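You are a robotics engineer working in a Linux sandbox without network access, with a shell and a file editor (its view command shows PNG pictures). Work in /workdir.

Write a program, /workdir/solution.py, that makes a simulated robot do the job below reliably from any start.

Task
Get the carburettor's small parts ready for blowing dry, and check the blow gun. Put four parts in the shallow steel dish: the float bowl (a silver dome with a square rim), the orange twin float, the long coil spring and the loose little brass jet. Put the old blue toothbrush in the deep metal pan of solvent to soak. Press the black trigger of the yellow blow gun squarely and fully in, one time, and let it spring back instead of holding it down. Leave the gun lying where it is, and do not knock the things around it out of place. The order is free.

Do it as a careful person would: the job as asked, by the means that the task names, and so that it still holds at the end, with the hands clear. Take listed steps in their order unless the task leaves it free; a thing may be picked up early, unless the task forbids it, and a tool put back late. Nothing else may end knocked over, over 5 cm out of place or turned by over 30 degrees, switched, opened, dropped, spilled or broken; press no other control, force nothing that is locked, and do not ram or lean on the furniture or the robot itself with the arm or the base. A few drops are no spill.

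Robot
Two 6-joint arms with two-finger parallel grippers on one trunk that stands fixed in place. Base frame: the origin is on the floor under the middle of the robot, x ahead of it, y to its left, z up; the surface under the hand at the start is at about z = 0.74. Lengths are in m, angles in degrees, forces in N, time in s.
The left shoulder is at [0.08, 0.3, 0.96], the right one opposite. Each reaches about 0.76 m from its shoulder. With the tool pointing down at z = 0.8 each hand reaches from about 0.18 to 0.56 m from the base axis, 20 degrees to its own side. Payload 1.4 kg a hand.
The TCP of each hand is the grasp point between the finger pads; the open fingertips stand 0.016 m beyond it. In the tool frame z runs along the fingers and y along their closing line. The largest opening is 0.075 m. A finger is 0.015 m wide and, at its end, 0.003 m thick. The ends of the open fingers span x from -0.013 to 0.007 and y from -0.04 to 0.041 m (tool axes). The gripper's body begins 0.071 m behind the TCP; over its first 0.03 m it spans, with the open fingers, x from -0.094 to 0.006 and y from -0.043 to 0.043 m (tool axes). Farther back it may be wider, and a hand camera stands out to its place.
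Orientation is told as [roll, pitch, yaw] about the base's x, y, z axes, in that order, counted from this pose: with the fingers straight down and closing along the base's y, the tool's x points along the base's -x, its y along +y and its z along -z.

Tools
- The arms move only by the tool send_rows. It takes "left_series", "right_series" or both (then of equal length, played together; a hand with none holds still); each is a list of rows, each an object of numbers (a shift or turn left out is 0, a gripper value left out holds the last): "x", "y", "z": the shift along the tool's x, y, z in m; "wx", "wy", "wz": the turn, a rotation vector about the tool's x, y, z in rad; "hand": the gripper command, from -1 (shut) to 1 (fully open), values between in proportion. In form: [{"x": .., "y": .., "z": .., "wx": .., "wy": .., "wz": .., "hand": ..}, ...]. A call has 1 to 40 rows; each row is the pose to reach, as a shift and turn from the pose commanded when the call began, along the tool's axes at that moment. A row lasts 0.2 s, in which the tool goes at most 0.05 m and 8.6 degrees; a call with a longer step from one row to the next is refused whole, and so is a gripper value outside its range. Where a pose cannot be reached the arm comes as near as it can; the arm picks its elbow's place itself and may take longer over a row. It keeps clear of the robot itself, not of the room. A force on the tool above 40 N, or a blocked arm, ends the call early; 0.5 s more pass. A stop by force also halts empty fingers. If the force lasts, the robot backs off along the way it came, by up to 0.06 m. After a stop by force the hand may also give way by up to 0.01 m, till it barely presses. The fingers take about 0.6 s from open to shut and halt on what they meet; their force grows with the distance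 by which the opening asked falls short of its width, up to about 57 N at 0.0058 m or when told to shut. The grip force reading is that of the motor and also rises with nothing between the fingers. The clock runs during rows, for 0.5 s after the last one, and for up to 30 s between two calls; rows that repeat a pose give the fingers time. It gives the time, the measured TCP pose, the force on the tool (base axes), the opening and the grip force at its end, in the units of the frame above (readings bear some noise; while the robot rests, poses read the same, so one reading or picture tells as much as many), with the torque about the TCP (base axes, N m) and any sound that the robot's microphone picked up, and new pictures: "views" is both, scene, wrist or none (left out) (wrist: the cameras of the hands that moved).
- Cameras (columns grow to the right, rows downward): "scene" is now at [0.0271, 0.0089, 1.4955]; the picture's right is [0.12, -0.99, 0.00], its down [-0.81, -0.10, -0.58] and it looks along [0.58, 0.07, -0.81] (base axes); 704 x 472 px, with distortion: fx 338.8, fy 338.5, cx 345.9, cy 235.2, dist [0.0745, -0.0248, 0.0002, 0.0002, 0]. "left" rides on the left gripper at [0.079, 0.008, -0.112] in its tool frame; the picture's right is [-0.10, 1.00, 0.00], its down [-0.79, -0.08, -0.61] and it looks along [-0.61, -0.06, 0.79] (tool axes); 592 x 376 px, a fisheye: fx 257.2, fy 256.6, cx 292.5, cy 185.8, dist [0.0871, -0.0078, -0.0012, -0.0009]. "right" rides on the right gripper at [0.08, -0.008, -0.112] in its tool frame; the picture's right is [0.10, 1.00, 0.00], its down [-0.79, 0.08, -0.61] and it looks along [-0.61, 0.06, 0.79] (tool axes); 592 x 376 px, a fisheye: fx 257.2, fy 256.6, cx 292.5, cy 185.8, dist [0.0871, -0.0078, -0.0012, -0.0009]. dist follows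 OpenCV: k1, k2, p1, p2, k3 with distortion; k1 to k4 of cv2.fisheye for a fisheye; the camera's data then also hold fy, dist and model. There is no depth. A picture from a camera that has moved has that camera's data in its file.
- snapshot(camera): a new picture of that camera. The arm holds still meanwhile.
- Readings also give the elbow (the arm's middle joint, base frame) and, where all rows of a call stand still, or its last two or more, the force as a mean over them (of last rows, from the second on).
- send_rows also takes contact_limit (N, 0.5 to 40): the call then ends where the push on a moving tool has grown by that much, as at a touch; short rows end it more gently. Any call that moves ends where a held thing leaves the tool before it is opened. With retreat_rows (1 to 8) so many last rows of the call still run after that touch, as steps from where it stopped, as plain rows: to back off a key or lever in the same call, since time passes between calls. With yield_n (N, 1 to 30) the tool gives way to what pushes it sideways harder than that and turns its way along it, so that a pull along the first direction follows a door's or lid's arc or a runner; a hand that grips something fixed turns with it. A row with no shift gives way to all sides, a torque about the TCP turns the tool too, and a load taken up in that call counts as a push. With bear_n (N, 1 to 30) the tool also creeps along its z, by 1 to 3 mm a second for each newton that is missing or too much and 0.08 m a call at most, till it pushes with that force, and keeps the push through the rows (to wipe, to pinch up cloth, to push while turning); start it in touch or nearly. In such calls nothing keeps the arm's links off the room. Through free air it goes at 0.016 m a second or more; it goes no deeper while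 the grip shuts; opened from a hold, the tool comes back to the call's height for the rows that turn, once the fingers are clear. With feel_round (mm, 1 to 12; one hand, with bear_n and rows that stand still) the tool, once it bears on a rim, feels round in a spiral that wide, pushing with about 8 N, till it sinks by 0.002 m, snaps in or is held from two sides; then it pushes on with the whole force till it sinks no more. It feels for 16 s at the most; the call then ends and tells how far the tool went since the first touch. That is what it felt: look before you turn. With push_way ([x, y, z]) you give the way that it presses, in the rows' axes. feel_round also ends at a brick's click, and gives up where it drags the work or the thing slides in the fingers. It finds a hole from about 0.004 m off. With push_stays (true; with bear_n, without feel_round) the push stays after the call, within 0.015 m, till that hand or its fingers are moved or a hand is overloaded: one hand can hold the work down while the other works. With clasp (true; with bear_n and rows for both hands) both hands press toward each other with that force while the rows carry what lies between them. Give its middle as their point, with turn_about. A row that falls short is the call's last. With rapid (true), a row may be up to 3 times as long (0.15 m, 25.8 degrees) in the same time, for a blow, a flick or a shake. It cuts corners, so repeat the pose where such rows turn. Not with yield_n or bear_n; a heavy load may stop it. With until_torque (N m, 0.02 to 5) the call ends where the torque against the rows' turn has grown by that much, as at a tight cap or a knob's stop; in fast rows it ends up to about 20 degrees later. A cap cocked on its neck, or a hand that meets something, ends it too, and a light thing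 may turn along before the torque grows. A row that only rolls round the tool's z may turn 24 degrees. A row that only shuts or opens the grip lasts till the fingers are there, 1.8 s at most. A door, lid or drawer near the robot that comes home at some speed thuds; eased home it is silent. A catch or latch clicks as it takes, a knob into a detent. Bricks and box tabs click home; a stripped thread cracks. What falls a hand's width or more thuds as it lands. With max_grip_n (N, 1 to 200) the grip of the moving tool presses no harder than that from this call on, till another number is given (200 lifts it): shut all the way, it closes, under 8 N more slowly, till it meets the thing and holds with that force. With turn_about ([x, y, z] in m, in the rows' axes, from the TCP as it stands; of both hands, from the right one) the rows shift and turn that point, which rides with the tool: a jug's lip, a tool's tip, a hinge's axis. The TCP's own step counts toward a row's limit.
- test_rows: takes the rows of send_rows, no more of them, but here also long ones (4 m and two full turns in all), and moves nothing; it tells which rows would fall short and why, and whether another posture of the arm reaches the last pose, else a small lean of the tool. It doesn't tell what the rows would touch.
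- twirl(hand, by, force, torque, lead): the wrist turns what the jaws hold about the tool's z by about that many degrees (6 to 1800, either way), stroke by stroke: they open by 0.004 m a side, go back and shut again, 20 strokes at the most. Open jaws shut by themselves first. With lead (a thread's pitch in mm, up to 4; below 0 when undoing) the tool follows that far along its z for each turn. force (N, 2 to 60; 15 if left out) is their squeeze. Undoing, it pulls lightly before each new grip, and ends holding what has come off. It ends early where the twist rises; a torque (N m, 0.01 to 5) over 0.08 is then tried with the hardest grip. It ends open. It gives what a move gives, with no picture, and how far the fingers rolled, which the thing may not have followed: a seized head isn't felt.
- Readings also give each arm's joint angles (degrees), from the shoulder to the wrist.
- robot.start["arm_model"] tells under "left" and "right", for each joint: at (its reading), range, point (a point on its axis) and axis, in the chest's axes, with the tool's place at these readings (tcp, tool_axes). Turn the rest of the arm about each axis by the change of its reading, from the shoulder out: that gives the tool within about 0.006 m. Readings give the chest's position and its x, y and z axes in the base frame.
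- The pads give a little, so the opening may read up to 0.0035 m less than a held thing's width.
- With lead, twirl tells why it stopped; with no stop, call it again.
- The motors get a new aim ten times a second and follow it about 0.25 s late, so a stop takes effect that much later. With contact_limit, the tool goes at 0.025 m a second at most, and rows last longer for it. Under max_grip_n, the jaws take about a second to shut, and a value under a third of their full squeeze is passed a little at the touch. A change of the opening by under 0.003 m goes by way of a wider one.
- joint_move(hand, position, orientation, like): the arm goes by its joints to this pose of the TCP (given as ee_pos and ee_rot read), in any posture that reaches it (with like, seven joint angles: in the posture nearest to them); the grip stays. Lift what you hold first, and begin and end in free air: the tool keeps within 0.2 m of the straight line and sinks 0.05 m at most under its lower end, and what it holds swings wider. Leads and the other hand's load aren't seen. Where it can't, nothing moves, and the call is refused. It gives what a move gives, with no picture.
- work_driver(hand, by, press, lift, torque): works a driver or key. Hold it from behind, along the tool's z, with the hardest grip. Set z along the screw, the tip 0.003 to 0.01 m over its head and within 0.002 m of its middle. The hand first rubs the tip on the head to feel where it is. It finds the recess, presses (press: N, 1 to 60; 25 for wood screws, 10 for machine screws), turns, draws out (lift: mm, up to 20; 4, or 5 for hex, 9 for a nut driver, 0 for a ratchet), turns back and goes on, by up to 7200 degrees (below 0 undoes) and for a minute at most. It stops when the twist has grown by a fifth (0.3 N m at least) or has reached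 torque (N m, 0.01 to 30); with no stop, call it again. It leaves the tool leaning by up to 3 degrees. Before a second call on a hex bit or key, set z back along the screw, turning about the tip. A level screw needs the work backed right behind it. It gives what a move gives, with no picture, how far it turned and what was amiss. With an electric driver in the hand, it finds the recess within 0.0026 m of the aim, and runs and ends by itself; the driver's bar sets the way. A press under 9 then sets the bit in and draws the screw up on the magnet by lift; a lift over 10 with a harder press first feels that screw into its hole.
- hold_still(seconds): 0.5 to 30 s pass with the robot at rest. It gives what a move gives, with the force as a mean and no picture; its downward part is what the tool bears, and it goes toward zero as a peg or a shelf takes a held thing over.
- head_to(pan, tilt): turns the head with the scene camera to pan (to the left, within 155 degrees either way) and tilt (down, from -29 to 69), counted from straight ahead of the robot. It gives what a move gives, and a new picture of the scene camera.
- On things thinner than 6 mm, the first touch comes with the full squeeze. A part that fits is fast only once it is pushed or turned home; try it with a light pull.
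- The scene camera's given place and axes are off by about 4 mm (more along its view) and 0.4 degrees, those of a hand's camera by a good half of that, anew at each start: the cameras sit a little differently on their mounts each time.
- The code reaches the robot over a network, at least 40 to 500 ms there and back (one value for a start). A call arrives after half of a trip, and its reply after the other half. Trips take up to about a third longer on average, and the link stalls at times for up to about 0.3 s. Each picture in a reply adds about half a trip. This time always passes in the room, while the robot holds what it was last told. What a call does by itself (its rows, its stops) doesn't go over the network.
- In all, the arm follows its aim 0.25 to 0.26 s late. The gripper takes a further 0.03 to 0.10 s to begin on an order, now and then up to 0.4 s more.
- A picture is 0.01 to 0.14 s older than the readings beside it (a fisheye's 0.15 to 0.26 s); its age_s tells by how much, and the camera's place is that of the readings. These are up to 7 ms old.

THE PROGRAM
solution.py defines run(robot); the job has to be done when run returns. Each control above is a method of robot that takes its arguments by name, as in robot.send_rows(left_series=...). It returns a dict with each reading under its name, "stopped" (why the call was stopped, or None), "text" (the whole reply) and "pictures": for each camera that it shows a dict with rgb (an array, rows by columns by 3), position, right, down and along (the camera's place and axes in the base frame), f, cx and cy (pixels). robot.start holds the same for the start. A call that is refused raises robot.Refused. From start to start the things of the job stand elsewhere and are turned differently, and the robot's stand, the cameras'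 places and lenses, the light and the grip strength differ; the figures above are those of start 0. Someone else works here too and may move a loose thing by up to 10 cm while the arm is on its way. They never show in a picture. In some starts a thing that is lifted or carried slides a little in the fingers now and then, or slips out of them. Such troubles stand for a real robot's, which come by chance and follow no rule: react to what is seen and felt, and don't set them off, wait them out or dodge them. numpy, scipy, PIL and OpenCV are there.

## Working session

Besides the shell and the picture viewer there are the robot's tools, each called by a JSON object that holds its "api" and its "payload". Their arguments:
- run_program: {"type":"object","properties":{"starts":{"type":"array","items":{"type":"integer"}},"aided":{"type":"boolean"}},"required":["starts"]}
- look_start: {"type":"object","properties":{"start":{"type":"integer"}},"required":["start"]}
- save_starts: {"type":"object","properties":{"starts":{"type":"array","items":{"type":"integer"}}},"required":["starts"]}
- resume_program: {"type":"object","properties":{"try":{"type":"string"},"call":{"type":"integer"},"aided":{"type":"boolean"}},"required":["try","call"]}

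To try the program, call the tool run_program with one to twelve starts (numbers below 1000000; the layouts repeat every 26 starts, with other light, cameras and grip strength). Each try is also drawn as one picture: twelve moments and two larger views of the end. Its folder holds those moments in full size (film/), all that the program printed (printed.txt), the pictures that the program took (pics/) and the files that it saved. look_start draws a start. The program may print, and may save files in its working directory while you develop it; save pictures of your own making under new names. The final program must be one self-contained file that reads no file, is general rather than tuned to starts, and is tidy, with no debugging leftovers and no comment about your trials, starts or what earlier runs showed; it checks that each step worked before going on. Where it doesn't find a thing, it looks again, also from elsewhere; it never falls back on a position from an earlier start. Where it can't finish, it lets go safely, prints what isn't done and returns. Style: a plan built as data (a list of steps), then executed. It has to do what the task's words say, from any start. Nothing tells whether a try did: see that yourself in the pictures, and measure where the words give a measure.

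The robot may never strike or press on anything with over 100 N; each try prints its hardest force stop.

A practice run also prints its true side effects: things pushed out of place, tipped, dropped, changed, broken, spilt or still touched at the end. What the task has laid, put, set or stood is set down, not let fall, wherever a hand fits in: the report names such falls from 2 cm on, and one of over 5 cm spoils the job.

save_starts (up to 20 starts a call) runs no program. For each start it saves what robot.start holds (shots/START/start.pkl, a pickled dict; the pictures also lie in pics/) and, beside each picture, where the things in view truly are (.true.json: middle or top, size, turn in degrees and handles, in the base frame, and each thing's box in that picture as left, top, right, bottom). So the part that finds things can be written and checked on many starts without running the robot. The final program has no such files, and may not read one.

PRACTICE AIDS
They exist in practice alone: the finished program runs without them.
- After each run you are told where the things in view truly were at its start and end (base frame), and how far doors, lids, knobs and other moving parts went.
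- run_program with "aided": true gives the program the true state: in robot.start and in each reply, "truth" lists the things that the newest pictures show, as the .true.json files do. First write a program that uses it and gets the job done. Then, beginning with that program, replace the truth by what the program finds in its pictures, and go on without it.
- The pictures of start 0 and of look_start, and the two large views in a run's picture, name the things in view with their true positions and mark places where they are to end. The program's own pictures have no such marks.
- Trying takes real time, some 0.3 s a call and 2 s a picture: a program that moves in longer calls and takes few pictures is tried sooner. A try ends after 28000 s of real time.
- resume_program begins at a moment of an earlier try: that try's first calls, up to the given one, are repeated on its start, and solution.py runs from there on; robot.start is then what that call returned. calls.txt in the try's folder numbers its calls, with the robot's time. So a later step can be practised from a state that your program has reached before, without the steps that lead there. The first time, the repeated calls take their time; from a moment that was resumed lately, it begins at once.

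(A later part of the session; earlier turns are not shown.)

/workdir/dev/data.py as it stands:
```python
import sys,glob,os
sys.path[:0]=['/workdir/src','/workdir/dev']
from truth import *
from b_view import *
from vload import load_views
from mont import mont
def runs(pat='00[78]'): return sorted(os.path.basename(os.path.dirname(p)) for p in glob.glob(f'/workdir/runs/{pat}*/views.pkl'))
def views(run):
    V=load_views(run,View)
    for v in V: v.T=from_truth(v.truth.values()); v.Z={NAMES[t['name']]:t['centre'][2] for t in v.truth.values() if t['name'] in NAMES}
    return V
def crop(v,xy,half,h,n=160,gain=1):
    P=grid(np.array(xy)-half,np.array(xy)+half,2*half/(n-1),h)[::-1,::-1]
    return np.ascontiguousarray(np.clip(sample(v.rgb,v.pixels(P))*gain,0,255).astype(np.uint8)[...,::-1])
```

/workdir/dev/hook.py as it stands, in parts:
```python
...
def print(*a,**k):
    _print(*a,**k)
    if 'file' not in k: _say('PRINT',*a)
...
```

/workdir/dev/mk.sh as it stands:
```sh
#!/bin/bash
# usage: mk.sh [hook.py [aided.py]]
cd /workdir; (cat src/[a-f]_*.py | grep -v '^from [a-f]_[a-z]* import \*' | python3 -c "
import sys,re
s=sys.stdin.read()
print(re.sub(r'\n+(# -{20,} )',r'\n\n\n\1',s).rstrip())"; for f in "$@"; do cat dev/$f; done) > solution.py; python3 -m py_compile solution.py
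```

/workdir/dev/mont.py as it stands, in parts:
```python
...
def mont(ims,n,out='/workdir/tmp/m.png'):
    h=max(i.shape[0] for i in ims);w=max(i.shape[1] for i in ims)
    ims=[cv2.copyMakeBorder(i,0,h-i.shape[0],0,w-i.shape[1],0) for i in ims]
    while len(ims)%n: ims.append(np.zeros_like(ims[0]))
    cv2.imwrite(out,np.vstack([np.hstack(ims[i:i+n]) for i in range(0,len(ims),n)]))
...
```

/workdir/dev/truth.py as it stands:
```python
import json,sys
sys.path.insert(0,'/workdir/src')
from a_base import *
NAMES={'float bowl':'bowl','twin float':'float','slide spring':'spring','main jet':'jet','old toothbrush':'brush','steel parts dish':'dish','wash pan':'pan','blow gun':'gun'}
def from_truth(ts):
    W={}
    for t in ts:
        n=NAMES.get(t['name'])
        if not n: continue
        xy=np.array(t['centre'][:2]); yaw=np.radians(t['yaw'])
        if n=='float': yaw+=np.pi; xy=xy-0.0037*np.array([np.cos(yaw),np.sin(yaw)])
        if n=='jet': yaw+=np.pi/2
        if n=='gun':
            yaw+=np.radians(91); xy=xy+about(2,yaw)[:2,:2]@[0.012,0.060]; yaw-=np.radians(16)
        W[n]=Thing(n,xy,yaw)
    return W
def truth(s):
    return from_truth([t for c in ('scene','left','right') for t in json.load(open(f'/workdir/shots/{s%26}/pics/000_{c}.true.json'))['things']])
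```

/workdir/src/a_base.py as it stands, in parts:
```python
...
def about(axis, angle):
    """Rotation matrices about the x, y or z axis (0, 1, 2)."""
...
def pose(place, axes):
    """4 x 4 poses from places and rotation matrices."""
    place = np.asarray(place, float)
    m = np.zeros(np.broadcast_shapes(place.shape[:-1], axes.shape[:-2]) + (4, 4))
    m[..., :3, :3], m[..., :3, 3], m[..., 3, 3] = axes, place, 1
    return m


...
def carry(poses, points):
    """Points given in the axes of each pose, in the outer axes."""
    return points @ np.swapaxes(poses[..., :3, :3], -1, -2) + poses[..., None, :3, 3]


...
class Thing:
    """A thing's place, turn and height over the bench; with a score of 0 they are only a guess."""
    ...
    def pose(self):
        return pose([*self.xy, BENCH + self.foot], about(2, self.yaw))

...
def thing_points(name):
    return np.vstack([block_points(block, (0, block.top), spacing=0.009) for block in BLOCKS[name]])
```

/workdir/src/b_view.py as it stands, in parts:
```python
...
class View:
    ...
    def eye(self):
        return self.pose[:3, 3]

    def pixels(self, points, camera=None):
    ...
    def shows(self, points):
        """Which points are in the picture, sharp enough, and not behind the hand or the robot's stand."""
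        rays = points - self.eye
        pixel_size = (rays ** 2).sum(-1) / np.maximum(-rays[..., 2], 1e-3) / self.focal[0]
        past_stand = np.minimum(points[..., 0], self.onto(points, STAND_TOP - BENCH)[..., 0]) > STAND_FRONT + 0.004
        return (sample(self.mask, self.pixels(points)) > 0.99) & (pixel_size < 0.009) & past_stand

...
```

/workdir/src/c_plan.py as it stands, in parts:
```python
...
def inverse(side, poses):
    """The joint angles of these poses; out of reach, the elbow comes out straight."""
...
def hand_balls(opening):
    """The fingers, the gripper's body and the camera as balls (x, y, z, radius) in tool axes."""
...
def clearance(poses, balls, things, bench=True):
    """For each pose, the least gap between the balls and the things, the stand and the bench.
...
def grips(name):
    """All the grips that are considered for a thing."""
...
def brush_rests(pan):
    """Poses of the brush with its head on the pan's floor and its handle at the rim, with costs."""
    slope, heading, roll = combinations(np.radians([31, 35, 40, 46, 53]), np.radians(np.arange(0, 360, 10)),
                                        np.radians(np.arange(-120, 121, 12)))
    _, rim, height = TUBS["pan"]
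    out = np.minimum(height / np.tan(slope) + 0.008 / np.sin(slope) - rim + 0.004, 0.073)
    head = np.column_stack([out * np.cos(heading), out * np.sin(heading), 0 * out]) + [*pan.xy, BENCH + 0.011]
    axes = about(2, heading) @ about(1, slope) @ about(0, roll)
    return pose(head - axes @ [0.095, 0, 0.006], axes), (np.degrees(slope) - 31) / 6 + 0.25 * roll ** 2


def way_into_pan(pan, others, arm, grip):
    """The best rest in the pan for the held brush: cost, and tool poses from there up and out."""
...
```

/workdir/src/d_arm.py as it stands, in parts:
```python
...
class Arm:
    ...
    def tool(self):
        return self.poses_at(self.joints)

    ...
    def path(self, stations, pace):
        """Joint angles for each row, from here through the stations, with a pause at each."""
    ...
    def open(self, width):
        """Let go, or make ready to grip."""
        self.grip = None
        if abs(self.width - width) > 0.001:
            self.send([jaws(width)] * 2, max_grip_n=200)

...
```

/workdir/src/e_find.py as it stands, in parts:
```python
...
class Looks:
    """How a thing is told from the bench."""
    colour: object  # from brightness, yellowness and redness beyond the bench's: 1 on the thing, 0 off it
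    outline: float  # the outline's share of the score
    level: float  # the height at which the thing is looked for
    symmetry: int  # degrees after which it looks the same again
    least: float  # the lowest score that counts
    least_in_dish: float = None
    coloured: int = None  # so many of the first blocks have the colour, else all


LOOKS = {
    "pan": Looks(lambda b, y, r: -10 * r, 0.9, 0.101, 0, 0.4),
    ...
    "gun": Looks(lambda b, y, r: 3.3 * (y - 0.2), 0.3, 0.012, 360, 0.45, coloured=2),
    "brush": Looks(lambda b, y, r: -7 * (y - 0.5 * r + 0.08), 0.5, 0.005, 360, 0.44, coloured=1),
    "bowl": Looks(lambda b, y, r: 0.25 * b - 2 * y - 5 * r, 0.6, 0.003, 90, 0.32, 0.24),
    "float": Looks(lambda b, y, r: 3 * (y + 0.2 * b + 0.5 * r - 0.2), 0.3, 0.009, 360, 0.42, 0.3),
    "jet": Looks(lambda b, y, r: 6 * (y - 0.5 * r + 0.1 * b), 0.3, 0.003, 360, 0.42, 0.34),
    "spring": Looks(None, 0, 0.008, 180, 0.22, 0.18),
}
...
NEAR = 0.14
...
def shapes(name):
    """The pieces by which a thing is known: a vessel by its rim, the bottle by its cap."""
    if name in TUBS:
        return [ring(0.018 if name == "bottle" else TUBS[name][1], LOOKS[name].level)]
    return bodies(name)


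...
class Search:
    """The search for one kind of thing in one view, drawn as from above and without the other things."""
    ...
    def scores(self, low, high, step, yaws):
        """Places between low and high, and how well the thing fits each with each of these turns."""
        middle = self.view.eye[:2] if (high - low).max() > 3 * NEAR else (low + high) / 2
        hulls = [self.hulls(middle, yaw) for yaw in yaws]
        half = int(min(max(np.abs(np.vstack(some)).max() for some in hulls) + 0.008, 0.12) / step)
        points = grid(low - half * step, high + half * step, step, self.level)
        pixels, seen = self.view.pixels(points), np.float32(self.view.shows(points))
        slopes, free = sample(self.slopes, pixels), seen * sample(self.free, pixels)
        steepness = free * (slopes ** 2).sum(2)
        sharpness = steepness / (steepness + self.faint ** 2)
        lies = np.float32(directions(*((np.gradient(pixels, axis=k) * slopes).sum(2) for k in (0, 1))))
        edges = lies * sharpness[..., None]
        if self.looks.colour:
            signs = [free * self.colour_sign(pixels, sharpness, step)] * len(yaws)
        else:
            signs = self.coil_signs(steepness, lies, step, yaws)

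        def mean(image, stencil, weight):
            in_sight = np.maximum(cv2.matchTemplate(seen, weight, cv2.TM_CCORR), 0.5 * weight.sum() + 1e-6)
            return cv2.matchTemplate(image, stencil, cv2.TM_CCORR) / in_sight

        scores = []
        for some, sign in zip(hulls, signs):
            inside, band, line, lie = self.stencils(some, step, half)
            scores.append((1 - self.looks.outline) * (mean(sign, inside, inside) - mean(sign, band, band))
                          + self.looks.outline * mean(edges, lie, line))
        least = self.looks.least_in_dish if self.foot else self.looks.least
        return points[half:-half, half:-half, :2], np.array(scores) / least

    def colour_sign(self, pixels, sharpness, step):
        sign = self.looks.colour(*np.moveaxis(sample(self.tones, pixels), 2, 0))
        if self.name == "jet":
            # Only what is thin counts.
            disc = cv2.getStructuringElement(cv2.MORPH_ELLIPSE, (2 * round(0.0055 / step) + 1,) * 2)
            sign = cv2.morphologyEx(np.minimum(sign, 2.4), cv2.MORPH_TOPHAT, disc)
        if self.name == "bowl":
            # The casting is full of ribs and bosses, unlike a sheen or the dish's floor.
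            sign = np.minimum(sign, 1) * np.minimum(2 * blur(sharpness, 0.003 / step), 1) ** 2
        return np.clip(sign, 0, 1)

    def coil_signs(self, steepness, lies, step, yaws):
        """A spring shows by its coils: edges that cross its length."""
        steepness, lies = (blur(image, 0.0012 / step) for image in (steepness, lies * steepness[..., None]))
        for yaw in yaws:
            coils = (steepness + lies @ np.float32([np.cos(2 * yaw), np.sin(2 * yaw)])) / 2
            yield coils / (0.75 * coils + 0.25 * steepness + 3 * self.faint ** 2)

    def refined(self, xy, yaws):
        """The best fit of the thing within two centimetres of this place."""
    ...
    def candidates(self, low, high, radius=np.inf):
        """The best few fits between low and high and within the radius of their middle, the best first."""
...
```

{"api": "resume_program", "payload": {"try": "010_start108", "call": 68, "aided": true}}

```text
start 108: the program crashed; ended at 245 s after 1 calls; force stops 0; side effects: jet brush is still touched; picture: runs/011_start108/film.png
truly, at the start (base frame, m): float bowl middle [0.415, -0.177, 0.76], turned 144.0 degrees; steel parts dish middle [0.5, -0.03, 0.761], turned -90.0 degrees; twin float middle [0.695, -0.243, 0.749], turned 151.0 degrees; slide spring middle [0.332, -0.229, 0.748], turned 100.0 degrees; main jet middle [0.396, 0.08, 0.743], turned -90.0 degrees; old toothbrush middle [0.743, 0.231, 0.748], turned 169.0 degrees; wash pan middle [0.776, -0.02, 0.791], turned 122.0 degrees; blow gun trigger middle [0.464, 0.188, 0.75], turned to -0.0 degrees (shut 0.0, open 18.0); blow gun middle [0.45, 0.169, 0.75], turned -91.0 degrees; vice jaw middle [0.26, 0.58, 0.81], slid to 0.0 (shut 0.0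, open 0.08); vice screw bar middle [0.185, 0.58, 0.786], turned to 0.0 degrees (shut 0.0, open 200.0); fallen leaf middle [0.37, -0.02, 0.742], turned 153.0 degrees
truly, at the end (base frame, m): float bowl middle [0.415, -0.177, 0.76], turned 144.0 degrees; steel parts dish middle [0.5, -0.03, 0.761], turned -90.0 degrees; twin float middle [0.695, -0.243, 0.749], turned 151.0 degrees; slide spring middle [0.332, -0.229, 0.748], turned 100.0 degrees; main jet middle [0.396, 0.08, 0.743], turned -90.0 degrees; old toothbrush middle [0.741, -0.061, 0.823], turned 44.0 degrees; wash pan middle [0.776, -0.02, 0.791], turned 122.0 degrees; blow gun trigger middle [0.464, 0.19, 0.75], turned to -0.0 degrees (shut 0.0, open 18.0); sweet wrapper middle [0.583, -0.191, 0.74], its own corners [[0.561, -0.194, 0.74], [0.599, -0.205, 0.74], [0.604, -0.188, 0.74], [0.566, -0.176, 0.74]], 100% lying open; clean cotton waste middle [1.001, -0.053, 0.756]; fallen leaf middle [0.37, -0.02, 0.742], turned 153.0 degrees; solvent bottle middle [0.92, 0.25, 0.839], turned -90.0 degrees; bottle cap middle [0.92, 0.25, 0.933], turned -90.0 degrees; blow gun middle [0.449, 0.171, 0.75], turned -92.0 degrees; fallen leaf middle [0.305, -0.108, 0.742], turned -125.0 degrees
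truly, parts that move: blow gun trigger turns from 0 (shut) to 18 (open) degrees: -0 at the start, -0 to -0 on the way, -0 at the end; vice jaw slides from 0 (shut) to 80 (open) mm: 0 at the start, 0 to 0 on the way, 0 at the end; vice screw bar turns from 0 (shut) to 200 (open) degrees: 0 at the start, 0 to 0 on the way, 0 at the end
Traceback (most recent call last):
  File "solution.py", line 4, in run
    show(robot.snapshot(camera='scene'))
    ~~~~^^^^^^^^^^^^^^^^^^^^^^^^^^^^^^^^
  File "solution.py", line 3, in show
    print(r['clock'],r.get('left_ee_pos'),r.get('left_gripper_width'),[{k:v for k,v in t.items() if k in('centre','yaw','tilt','size')} for t in r.get('truth',[]) if 'brush' in t['name']])
          ~^^^^^^^^^
KeyError: 'clock'
```

```bash
cd /workdir && cat > solution.py <<'E'
import numpy as np
from scipy.spatial.transform import Rotation
def run(robot):
    def show(r):
        print(r.get('left_ee_pos'),r.get('left_ft_force'),r.get('left_gripper_width'),[[t[k] for k in('centre','yaw','tilt')] for t in r.get('truth',[]) if 'brush' in t['name']])
    R=Rotation.from_euler('xyz',robot.start['left_ee_rot'],degrees=True).as_matrix()@np.diag([-1,1,-1])
    mv=lambda dz,n:robot.send_rows(left_series=[dict(zip('xyz',(R.T@[0,0,dz*(k+1)/n]).tolist())) for k in range(n)])
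    show(robot.snapshot(camera='scene'))
    show(mv(-.004,2)); show(mv(-.004,2))
    for w in (0.022,0.022):
        show(robot.send_rows(left_series=[{'hand':2*w/.075-1}],max_grip_n=200))
    show(mv(.08,8))
E
cat dev/p2.py | head -14; cat > dev/p4.py <<'E'
import sys,time; sys.path[:0]=['/workdir/src','/workdir/dev']
from truth import *
import c_plan
from c_plan import *
class FA:
    def __init__(s,side): s.side=side; s.mount=pose([.079,0,-.112],np.eye(3))
    def joints_for(s,p): return inverse(s.side,p)
A=[FA('left'),FA('right')]
def desc(g):
    x=-g.tool[:3,0]; y=g.tool[:3,1]
    return f"x{g.tool[0,3]*1000:.0f} a{np.degrees(np.arctan2(-y[0],y[1])):.0f}{np.degrees(g.askew):+.0f} l{np.degrees(np.arcsin(x[2])):.0f}"
if __name__=='__main__':
    print([(s,truth(s)['pan'].xy.tolist()) for s in range(26) if truth(s)['pan'].xy[0]>.71])
    for s in (4,9):
        W=truth(s); oth=[W['pan'],W['dish']]; R=[]
        for a in A:
            for g in grips('brush'):
                if g.askew: continue
                c,w=way_into_pan(W['pan'],oth,a,g)
                if w is not None:
                    P=w[0]@np.linalg.inv(g.tool); R.append((round(np.degrees(np.arcsin(-P[2,0]))),round(float(c),1),a.side,desc(g),round(np.degrees(np.arctan2(P[2,1],P[2,2]))),round(float(clearance(w[:1],hand_balls(.022),oth)[0]),3)))
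        for sl in sorted({r[0] for r in R}): print(s,sorted(r for r in R if r[0]==sl)[:3])
E
cd dev; OMP_NUM_THREADS=1 python3 p4.py
```

```text
from truth import *
from c_plan import *
import time,sys
class FA:
    def __init__(s,side): s.side=side
    def joints_for(s,p): return inverse(s.side,p)
A=[FA(k) for k in SIGN]
def desc(b):
    c,a,g=b
    if not g: return 'NONE'
    x=-g.tool[:3,0]; y=g.tool[:3,1]
    return f"{c:.1f}{a.side[0]} x{g.tool[0,3]*1000:.0f} a{np.degrees(np.arctan2(-y[0],y[1])):.0f}{np.degrees(g.askew):+.0f} l{np.degrees(np.arcsin(x[2])):.0f}"
if __name__=='__main__':
  for s in range(int(sys.argv[1]),26,2):
[(4, [0.776, -0.02]), (9, [0.761, 0.033]), (16, [0.75, -0.012]), (18, [0.717, 0.043]), (19, [0.716, 0.019]), (23, [0.746, -0.068])]
4 [(46, 3.1, 'right', 'x-81 a-0+0 l40', 84, 0.016), (46, 3.1, 'right', 'x-81 a-0+0 l44', 84, 0.016), (46, 3.1, 'right', 'x-81 a-0+0 l48', 84, 0.016)]
4 [(53, 4.2, 'left', 'x-59 a180+0 l-10', -84, 0.017), (53, 4.2, 'right', 'x-59 a180+0 l-10', 84, 0.017), (53, 4.2, 'right', 'x-61 a180+0 l-20', 84, 0.017)]
9 [(46, 3.0, 'left', 'x-81 a-0+0 l40', 84, 0.016), (46, 3.0, 'left', 'x-81 a-0+0 l44', 84, 0.016), (46, 3.0, 'left', 'x-81 a-0+0 l48', -84, 0.016)]
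9 [(53, 4.1, 'left', 'x-59 a180+0 l-10', -72, 0.017), (53, 4.2, 'left', 'x-61 a180+0 l-20', -84, 0.017), (53, 4.2, 'left', 'x-62 a180+0 l-30', 84, 0.016)]
```

{"api": "resume_program", "payload": {"try": "010_start108", "call": 68, "aided": true}}

```text
start 108: the program ran to its end; ended at 253 s after 6 calls; force stops 0; side effects: none; picture: runs/012_start108/film.png
truly, at the start (base frame, m): float bowl middle [0.415, -0.177, 0.76], turned 144.0 degrees; steel parts dish middle [0.5, -0.03, 0.761], turned -90.0 degrees; twin float middle [0.695, -0.243, 0.749], turned 151.0 degrees; slide spring middle [0.332, -0.229, 0.748], turned 100.0 degrees; main jet middle [0.396, 0.08, 0.743], turned -90.0 degrees; old toothbrush middle [0.743, 0.231, 0.748], turned 169.0 degrees; wash pan middle [0.776, -0.02, 0.791], turned 122.0 degrees; blow gun trigger middle [0.464, 0.188, 0.75], turned to -0.0 degrees (shut 0.0, open 18.0); blow gun middle [0.45, 0.169, 0.75], turned -91.0 degrees; vice jaw middle [0.26, 0.58, 0.81], slid to 0.0 (shut 0.0, open 0.08); vice screw bar middle [0.185, 0.58, 0.786], turned to 0.0 degrees (shut 0.0, open 200.0); fallen leaf middle [0.37, -0.02, 0.742], turned 153.0 degrees
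truly, at the end (base frame, m): float bowl middle [0.415, -0.177, 0.76], turned 144.0 degrees; steel parts dish middle [0.5, -0.03, 0.761], turned -90.0 degrees; twin float middle [0.695, -0.243, 0.749], turned 151.0 degrees; slide spring middle [0.332, -0.229, 0.748], turned 100.0 degrees; main jet middle [0.396, 0.08, 0.743], turned -90.0 degrees; old toothbrush middle [0.776, -0.027, 0.787], turned 39.0 degrees; wash pan middle [0.776, -0.02, 0.791], turned 122.0 degrees; sweet wrapper middle [0.583, -0.191, 0.74], its own corners [[0.561, -0.194, 0.74], [0.599, -0.205, 0.74], [0.604, -0.188, 0.74], [0.566, -0.176, 0.74]], 100% lying open; pebble middle [0.562, -0.203, 0.742], turned -40.0 degrees; clean cotton waste middle [1.001, -0.053, 0.756]; fallen leaf middle [0.37, -0.02, 0.742], turned 153.0 degrees; bottle cap middle [0.92, 0.25, 0.933], turned -90.0 degrees; solvent bottle middle [0.92, 0.25, 0.839], turned -90.0 degrees; fallen leaf middle [0.305, -0.108, 0.742], turned -125.0 degrees; blow gun middle [0.449, 0.171, 0.75], turned -92.0 degrees
truly, parts that move: blow gun trigger turns from 0 (shut) to 18 (open) degrees: -0 at the start, -0 to -0 on the way, -0 at the end; vice jaw slides from 0 (shut) to 80 (open) mm: 0 at the start, 0 to 0 on the way, 0 at the end; vice screw bar turns from 0 (shut) to 200 (open) degrees: 0 at the start, 0 to 0 on the way, 0 at the end
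None None None [[[0.741, -0.061, 0.823], 44.0, 93]]
[0.7029, -0.0835, 0.8809] [-9.1, 6.6, 4.3] 0.014 [[[0.741, -0.061, 0.821], 44.0, 93]]
[0.7037, -0.084, 0.8806] [-4.9, 2.9, 4.1] 0.014 [[[0.742, -0.062, 0.821], 44.0, 94]]
[0.7039, -0.0837, 0.8806] [-3.9, 2.0, 2.5] 0.0221 [[[0.745, -0.059, 0.817], 43.0, 86]]
[0.7039, -0.0837, 0.8804] [-2.8, 1.5, 2.1] 0.0221 [[[0.745, -0.059, 0.817], 43.0, 86]]
[0.7038, -0.0823, 0.939] [-0.9, 0.0, -1.2] 0.0221 [[[0.776, -0.027, 0.787], 39.0, 62]]
```

```bash
cd /workdir && sed -i 's/\[\*pan.xy, BENCH + 0.011\]/[*pan.xy, BENCH + 0.006]/' src/c_plan.py && dev/mk.sh hook.py && cd dev && export OMP_NUM_THREADS=1 OPENBLAS_NUM_THREADS=1 && cat > cases.py <<'E'
from data import *
from e_find import *
import pickle
def cases(run,name):
    """Hand views in which the thing was sought on the bench, with its true place in the map's frame."""
    V=views(run); out=[]
    if V[-1].truth:
        for v in V:
            if v.fisheye and v.tag==name and ('approach' in v.where or 'locate' in v.where): out.append((v,v.T[name],[o for k,o in v.T.items() if k!=name],'approach' in v.where))
    else:
        W=truth(int(run.split('start')[1])); F=[(v,*f) for v in V for f in getattr(v,'finds',[])]
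        O={o['name']:o['xy'] for o in [f for f in F if f[1]['name']=='gun'][0][2]}
        ks=[k for k in ('bowl','jet','float','brush') if k in O]; w=np.array([1/(.03+np.linalg.norm(W[k].xy-W[name].xy))**2 for k in ks])
        off=w@np.array([O[k]-W[k].xy for k in ks])/w.sum(); T=Thing(name,W[name].xy+off,W[name].yaw)
        for v,old,oth,d,r in F:
            if old['name']==name and not d:
                if r and np.linalg.norm(r['xy']-T.xy)>.04: T=Thing(name,r['xy'],r['yaw'])
                out.append((v,T,[Thing(**o) for o in oth],'approach' in v.where))
    return out
def visible(v,T): return v.shows(carry(T.pose,thing_points(T.name))[None]).mean()
if __name__=='__main__':
    for n in sys.argv[2:]:
        C=[c for r in runs(sys.argv[1]) for c in cases(r,n)]
        for c in C: c[0].rgb=c[0].rgb.astype(np.uint8)
        pickle.dump(C,open(f'/workdir/tmp/cases_{n}.pkl','wb')); print(n,len(C))
E
python3 cases.py '0[01][0789]' spring brush; cat > f4.py <<'E'
from cases import *
from c3 import over
from multiprocessing import Pool
cv2.setNumThreads(1)
n=sys.argv[1]; C=pickle.load(open(f'/workdir/tmp/cases_{n}.pkl','rb'))
for c in C: c[0].rgb=c[0].rgb.astype(np.float32)
def one(k):
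    v,T,oth,close=C[k]; S=Search(v,n,oth); t=S.refined(T.xy,T.yaw+np.linspace(-.3,.3,5))
    e=(t.xy-T.xy)@about(2,T.yaw)[:2,:2]*1000
    mid=T.xy if close else v.eye[:2]
    f=Search(v,n,oth+[T]).candidates(mid-NEAR,mid+NEAR)[:1]
    return k,visible(v,T),close,t,e,f[0].score if f else 0
R=Pool(2).map(one,range(len(C)))
for close in (False,True):
    A=[r for r in R if r[2]==close]; G=[r for r in A if r[1]>.75]
    P=lambda x,q,d=2:np.round(np.percentile(x,q),d)
    print('close' if close else 'far',len(G),'score',P([r[3].score for r in G],[0,5,20,50]),'along',P([abs(r[4][0]) for r in G],[50,90,100],1),'across',P([abs(r[4][1]) for r in G],[50,90,100],1),'false',P([r[5] for r in A],[50,90,100]))
G=sorted([r for r in R if r[1]>.75],key=lambda r:r[3].score)[:8]+sorted([r for r in R if r[1]>.75],key=lambda r:-abs(r[4][0]))[:8]
def pic(r):
    v,T=C[r[0]][:2]; t=r[3]; P=v.pixels(carry(T.pose,np.vstack(shapes(n)))); c=(P.min(0)+P.max(0))/2; k=80/(np.ptp(P,axis=0).max()*.75)
    im=cv2.warpAffine(v.rgb,np.array([[k,0,80-k*c[0]],[0,k,80-k*c[1]]]),(160,160),flags=cv2.INTER_CUBIC).clip(0,255).astype(np.uint8)[...,::-1].copy()
    for p in shapes(n):
        for q in cv2.convexHull(np.int32((v.pixels(carry(t.pose,p))-c)*k+80))[:,0]: cv2.circle(im,tuple(q.tolist()),1,(0,255,0),-1)
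    cv2.putText(im,f'{v.run[9:]}/{v.k} {t.score:.2f} {r[4][0]:.0f}',(2,12),0,.4,(255,255,255)); return im
mont([pic(r) for r in G],8)
E
python3 f4.py spring
```

```text
spring 76
brush 73
far 20 score [0.3  0.35 1.14 1.72] along [ 1.6  8.4 12.2] across [ 0.7  4.7 15.3] false [0.47 0.68 0.95]
close 46 score [0.43 1.19 1.55 1.93] along [ 4.2 11.9 19.6] across [0.9 1.7 2.1] false [0.36 0.5  0.67]
```

View /workdir/tmp/m.png

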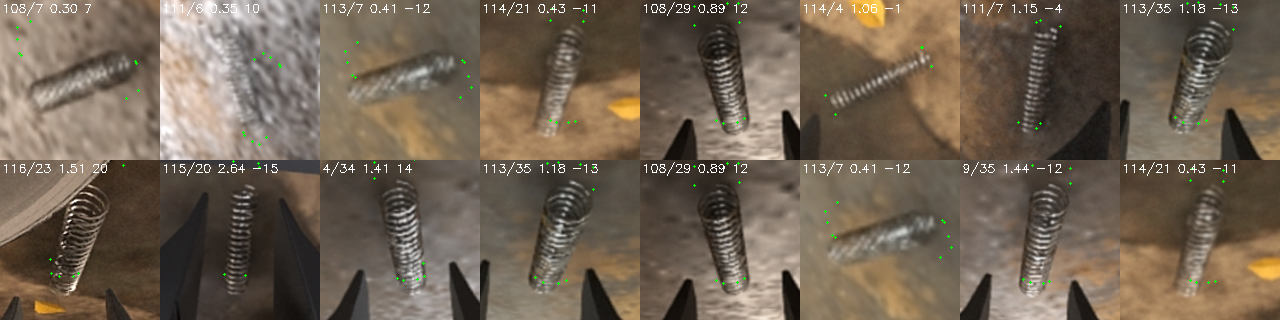

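```bash
cd /workdir/dev && export OMP_NUM_THREADS=1 OPENBLAS_NUM_THREADS=1 && grep "FIND.*spring" ../runs/010_start114/trace.txt; python3 - <<'E'
p='/workdir/src/e_find.py'; s=open(p).read()
s=s.replace('''"spring": Looks(None, 0, 0.008''','''"spring": Looks(lambda b, y, r: -PP[0] * (y + r - 0.2 * b), PP[1], 0.008''')
s=s.replace("LOOKS = {","import os\nPP=eval(os.environ.get('PP','[0,0,0,3]'))\nLOOKS = {")
s=s.replace('''        if self.looks.colour:
            signs = [free * self.colour_sign(pixels, sharpness, step)] * len(yaws)
        else:
            signs = self.coil_signs(steepness, lies, step, yaws)
''','''        colour = free * self.colour_sign(pixels, sharpness, step)
        signs = [colour] * len(yaws)
        if self.name == "spring":
            signs = (PP[2] * colour + coils for coils in self.coil_signs(steepness, lies, step, yaws))
''').replace("+ 3 * self.faint ** 2","+ PP[3] * self.faint ** 2")
open(p,'w').write(s)
E
for p in "[4,0,.5,3]" "[0,.3,0,3]" "[4,.3,.5,3]" "[4,.3,.5,1.5]" "[4,.2,.3,1]"; do echo $p; PP=$p python3 f4.py spring; done
```

```text
FIND spring [ 0.275 -0.184] 124 f0.0 s1.21 [ 25. -54.]
FIND NONE spring [ 0.275 -0.184] 124 f0.0 s1.21 None
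FIND spring [ 0.256 -0.153] 116 f0.0 s1.30 [-19.  31.]
FIND spring [ 0.257 -0.154] 118 f0.0 s2.02 [ 1. -1.]
FIND spring [ 0.257 -0.154] 118 f0.0 s2.01 [-0. -0.]
FIND spring [ 0.379 -0.049] -146 f0.014 s1.89 [-3. -1.]
[4,0,.5,3]
far 20 score [0.37 0.46 2.03 2.61] along [ 1.3 16.1 16.7] across [ 0.9  2.8 18.2] false [0.89 1.26 1.44]
close 46 score [0.85 1.58 2.01 2.45] along [ 2.5  6.7 19. ] across [0.9 2.2 5.6] false [0.49 1.16 1.76]
[0,.3,0,3]
far 20 score [0.44 0.76 0.93 1.44] along [1.2 3.3 8. ] across [ 0.5  3.7 20.5] false [0.61 0.83 1.16]
close 46 score [0.57 1.1  1.4  1.62] along [ 2.4  5.  16.5] across [0.7 1.5 2.1] false [0.47 0.68 0.87]
[4,.3,.5,3]
far 20 score [0.52 0.73 1.54 2.07] along [ 0.8  4.  15.8] across [ 0.5  2.5 16.4] false [0.79 1.23 1.57]
close 46 score [0.92 1.4  1.64 2.01] along [ 2.1  4.3 20.5] across [0.6 1.4 2.1] false [0.62 1.07 1.26]
[4,.3,.5,1.5]
far 20 score [0.6  0.71 1.72 2.31] along [ 1.2  5.9 15. ] across [ 0.6  2.5 16.6] false [0.86 1.28 1.65]
close 46 score [1.01 1.58 1.86 2.2 ] along [ 2.1  5.  20.5] across [0.7 1.5 2.1] false [0.66 1.12 1.42]
[4,.2,.3,1]
far 20 score [0.52 0.58 1.76 2.38] along [ 1.3 11.3 15. ] across [ 0.6  3.  16.1] false [0.74 1.11 1.37]
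close 46 score [1.   1.62 1.97 2.3 ] along [ 2.4  6.2 20.5] across [0.7 1.5 3.8] false [0.6  0.9  1.31]
```

```bash
cd /workdir/dev && export OMP_NUM_THREADS=1 OPENBLAS_NUM_THREADS=1 && python3 - <<'E'
p='/workdir/src/e_find.py'; s=open(p).read()
s=s.replace('''            in_sight = np.maximum(cv2.matchTemplate(seen, weight, cv2.TM_CCORR), 0.5 * weight.sum() + 1e-6)
            return cv2.matchTemplate(image, stencil, cv2.TM_CCORR) / in_sight
''','''            # What is out of sight counts against a fit only a little, unless it is most of the thing.
            total = weight.sum() + 1e-6
            counted = 0.2 + 0.8 * cv2.matchTemplate(seen, weight, cv2.TM_CCORR) / total
            return cv2.matchTemplate(image, stencil, cv2.TM_CCORR) / (total * np.maximum(counted, least_counted))
''')
s=s.replace('''
        def mean(''','''        least_counted = 0.35 if self.name in TUBS else 0.6

        def mean(''')
open(p,'w').write(s)
E
sed -i 's/G=\[r for r in A if r\[1\]>.75\]/G=[r for r in A if r[1]>.75 and (close or np.linalg.norm(C[r[0]][0].eye[:2]-r[3].xy)<.2)]/' f4.py
for p in "[0,.2,0,1.5]" "[3,.25,.2,1.5]" "[3,.25,.3,2]" "[3,.2,.2,.8]" ; do echo $p; PP=$p python3 f4.py spring; done;  python3 f4.py brush
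```

```text
[0,.2,0,1.5]
far 17 score [1.13 1.28 1.36 1.86] along [1.4 2.7 4.6] across [0.5 1.2 1.6] false [0.5  0.78 0.94]
close 46 score [0.65 1.4  1.68 1.99] along [ 2.6  6.2 14.3] across [0.7 1.5 2.1] false [0.4  0.52 0.73]
[3,.25,.2,1.5]
far 17 score [1.34 1.4  1.58 2.01] along [0.6 2.6 4. ] across [0.5 1.2 1.6] false [0.58 0.93 1.14]
close 46 score [0.97 1.46 1.74 2.02] along [ 2.4  5.9 12. ] across [0.7 1.5 2.1] false [0.47 0.71 0.91]
[3,.25,.3,2]
far 17 score [1.39 1.4  1.63 2.04] along [0.7 2.6 3.4] across [0.5 1.2 1.9] false [0.63 0.97 1.17]
close 46 score [1.06 1.42 1.69 1.99] along [ 2.   5.3 11.9] across [0.7 1.5 2.1] false [0.45 0.81 0.96]
[3,.2,.2,.8]
far 17 score [1.5  1.65 1.79 2.25] along [0.9 2.5 4.5] across [0.5 1.2 1.6] false [0.61 0.97 1.17]
close 46 score [1.09 1.6  1.9  2.23] along [ 2.7  6.2 14.5] across [0.7 1.5 2.1] false [0.56 0.77 0.99]
far 5 score [1.38 1.4  1.44 1.45] along [0.  1.2 2.1] across [0.  0.1 0.1] false [0.71 0.82 0.89]
close 50 score [0.63 0.76 1.19 1.43] along [2.2 4.1 9.5] across [0.5 1.1 3. ] false [0.   0.78 0.81]
```

View /workdir/tmp/m.png

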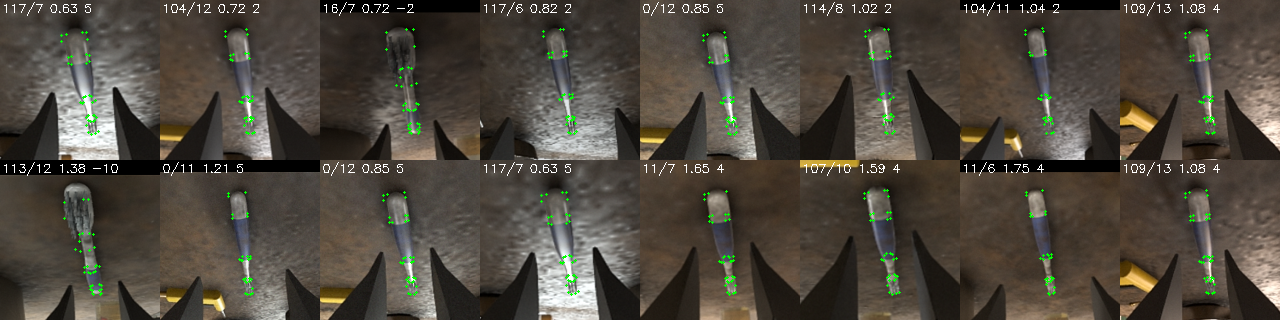

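```bash
cd /workdir/dev && export OMP_NUM_THREADS=1 OPENBLAS_NUM_THREADS=1 && python3 - <<'E'
p='/workdir/src/e_find.py'; s=open(p).read()
s=s.replace("-PP[0] * (y + r - 0.2 * b), PP[1], 0.008, 180, 0.22, 0.18)","-3 * (y + r - 0.2 * b), 0.22, 0.008, 180, 0.27, 0.2)")
s=s.replace("PP[2] * colour","0.2 * colour").replace("PP[3] * self.faint ** 2","self.faint ** 2")
s=s.replace('''    coloured: int = None''','''    thin: float = None  # if given, patches of the colour that are wider do not count
    coloured: int = None''')
s=s.replace("0.42, 0.34)","0.42, 0.34, thin=0.011)")
s=s.replace("-7 * (y - 0.5 * r + 0.08), 0.5, 0.005, 360, 0.44, coloured=1)","-PP[0] * (y - PP[1] * r + PP[2] * b), PP[3], 0.005, 360, 0.44, thin=0.03, coloured=1)")
s=s.replace('''        if self.name == "jet":
            # Only what is thin counts.
            disc = cv2.getStructuringElement(cv2.MORPH_ELLIPSE, (2 * round(0.0055 / step) + 1,) * 2)
            sign = cv2.morphologyEx(np.minimum(sign, 2.4), cv2.MORPH_TOPHAT, disc)
''','''        if self.looks.thin:
            disc = cv2.getStructuringElement(cv2.MORPH_ELLIPSE, (round(self.looks.thin / step) | 1,) * 2)
            sign = cv2.morphologyEx(sign, cv2.MORPH_TOPHAT, disc)
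''')
s=s.replace("lambda b, y, r: 6 * (y - 0.5 * r + 0.1 * b),","lambda b, y, r: 6 * np.minimum(y - 0.5 * r + 0.1 * b, 0.4),")
open(p,'w').write(s)
E
for p in "[7,.5,0,.5]" "[9,.5,.1,.5]" "[9,.2,.1,.4]"  ; do echo $p; time PP=$p python3 f4.py brush; done 2>&1 | grep -v '^$\|user\|sys'; PP="[9,.5,.1,.5]" python3 f2.py | grep -v float
```

```text
[7,.5,0,.5]
far 5 score [1.17 1.19 1.24 1.27] along [0.6 2.3 2.5] across [0.  0.2 0.3] false [0.8  0.91 0.94]
close 50 score [0.77 0.99 1.2  1.29] along [ 3.6  7.7 14. ] across [0.4 1.  3. ] false [0.38 0.81 0.87]
real	2m0.368s
[9,.5,.1,.5]
far 5 score [1.1  1.12 1.16 1.24] along [0.6 1.5 1.9] across [0.2 0.2 0.2] false [0.74 0.92 0.95]
close 50 score [0.81 0.85 1.04 1.19] along [3.4 6.8 8.3] across [0.4 1.2 3. ] false [0.49 0.84 0.93]
real	2m51.780s
[9,.2,.1,.4]
far 5 score [1.12 1.14 1.2  1.27] along [0.  2.  2.6] across [0.  0.3 0.3] false [0.72 0.79 0.81]
close 50 score [0.84 0.94 1.09 1.26] along [ 4.7  8.2 12.1] across [0.4 1.2 3. ] false [0.48 0.84 0.91]
real	3m19.573s
('bowl', 'false') [0.0, 0.47, 0.54, 0.91] 0
('bowl', 'true') [1.2, 1.24, 1.24, 1.25, 1.26, 1.28, 1.3, 1.31, 1.38, 1.38, 1.39, 1.44, 1.47, 1.48, 1.48, 1.49, 1.54, 1.57, 1.58, 1.58, 1.6, 1.63, 1.64, 1.67, 1.73, 1.73, 1.74, 1.83] 13
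('jet', 'false') [0.0, 0.37, 0.47, 0.48, 0.5, 0.51, 0.52, 0.52, 0.54, 0.54, 0.54, 0.57, 0.59, 0.69, 0.7, 0.72, 0.76, 0.8, 0.88, 0.91, 0.91] 0
('jet', 'true') [0.52, 1.05, 1.42, 1.63, 1.81, 1.89, 1.94] 15
('spring', 'false') [0.0, 0.0, 0.0, 0.0, 0.0, 0.0, 0.52, 0.68, 0.72, 0.73, 0.73, 0.76, 0.79, 1.02] 0
('spring', 'true') [1.74, 1.83, 1.83, 1.86, 1.87, 1.88, 1.98, 2.0, 2.01, 2.04, 2.04, 2.13, 2.17, 2.2] 7
```

```bash
cd /workdir/dev && export OMP_NUM_THREADS=1 OPENBLAS_NUM_THREADS=1 && sed -i 's/-PP\[0\] \* (y - PP\[1\] \* r + PP\[2\] \* b), PP\[3\], 0.005, 360, 0.44, thin=0.03,/-PP[0] * (y - PP[1] * r + PP[2]), PP[3], 0.005, 360, 0.44,/' ../src/e_find.py; for p in "[7,.5,.03,.5]" "[10,.8,.04,.5]" "[10,.5,.06,.5]" ; do echo $p; PP=$p python3 f4.py brush; done
```

```text
[7,.5,.03,.5]
far 5 score [1.35 1.36 1.4  1.42] along [0.  1.5 2.1] across [0.  0.1 0.1] false [0.8  0.9  0.94]
close 50 score [0.78 1.   1.28 1.48] along [ 3.4  6.3 12.2] across [0.5 1.  3. ] false [0.25 0.84 0.87]
[10,.8,.04,.5]
far 5 score [1.39 1.41 1.45 1.47] along [0.  1.2 2.1] across [0.  0.1 0.1] false [0.92 1.   1.03]
close 50 score [0.75 0.97 1.34 1.49] along [ 2.6  5.4 11.7] across [0.5 1.1 2.9] false [0.   0.92 0.96]
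[10,.5,.06,.5]
far 5 score [1.4  1.41 1.45 1.47] along [0.  1.2 1.8] across [0.  0.2 0.2] false [0.81 0.9  0.94]
close 50 score [0.88 1.04 1.35 1.52] along [ 2.9  5.4 11.7] across [0.5 1.1 2.9] false [0.   0.83 0.86]
```

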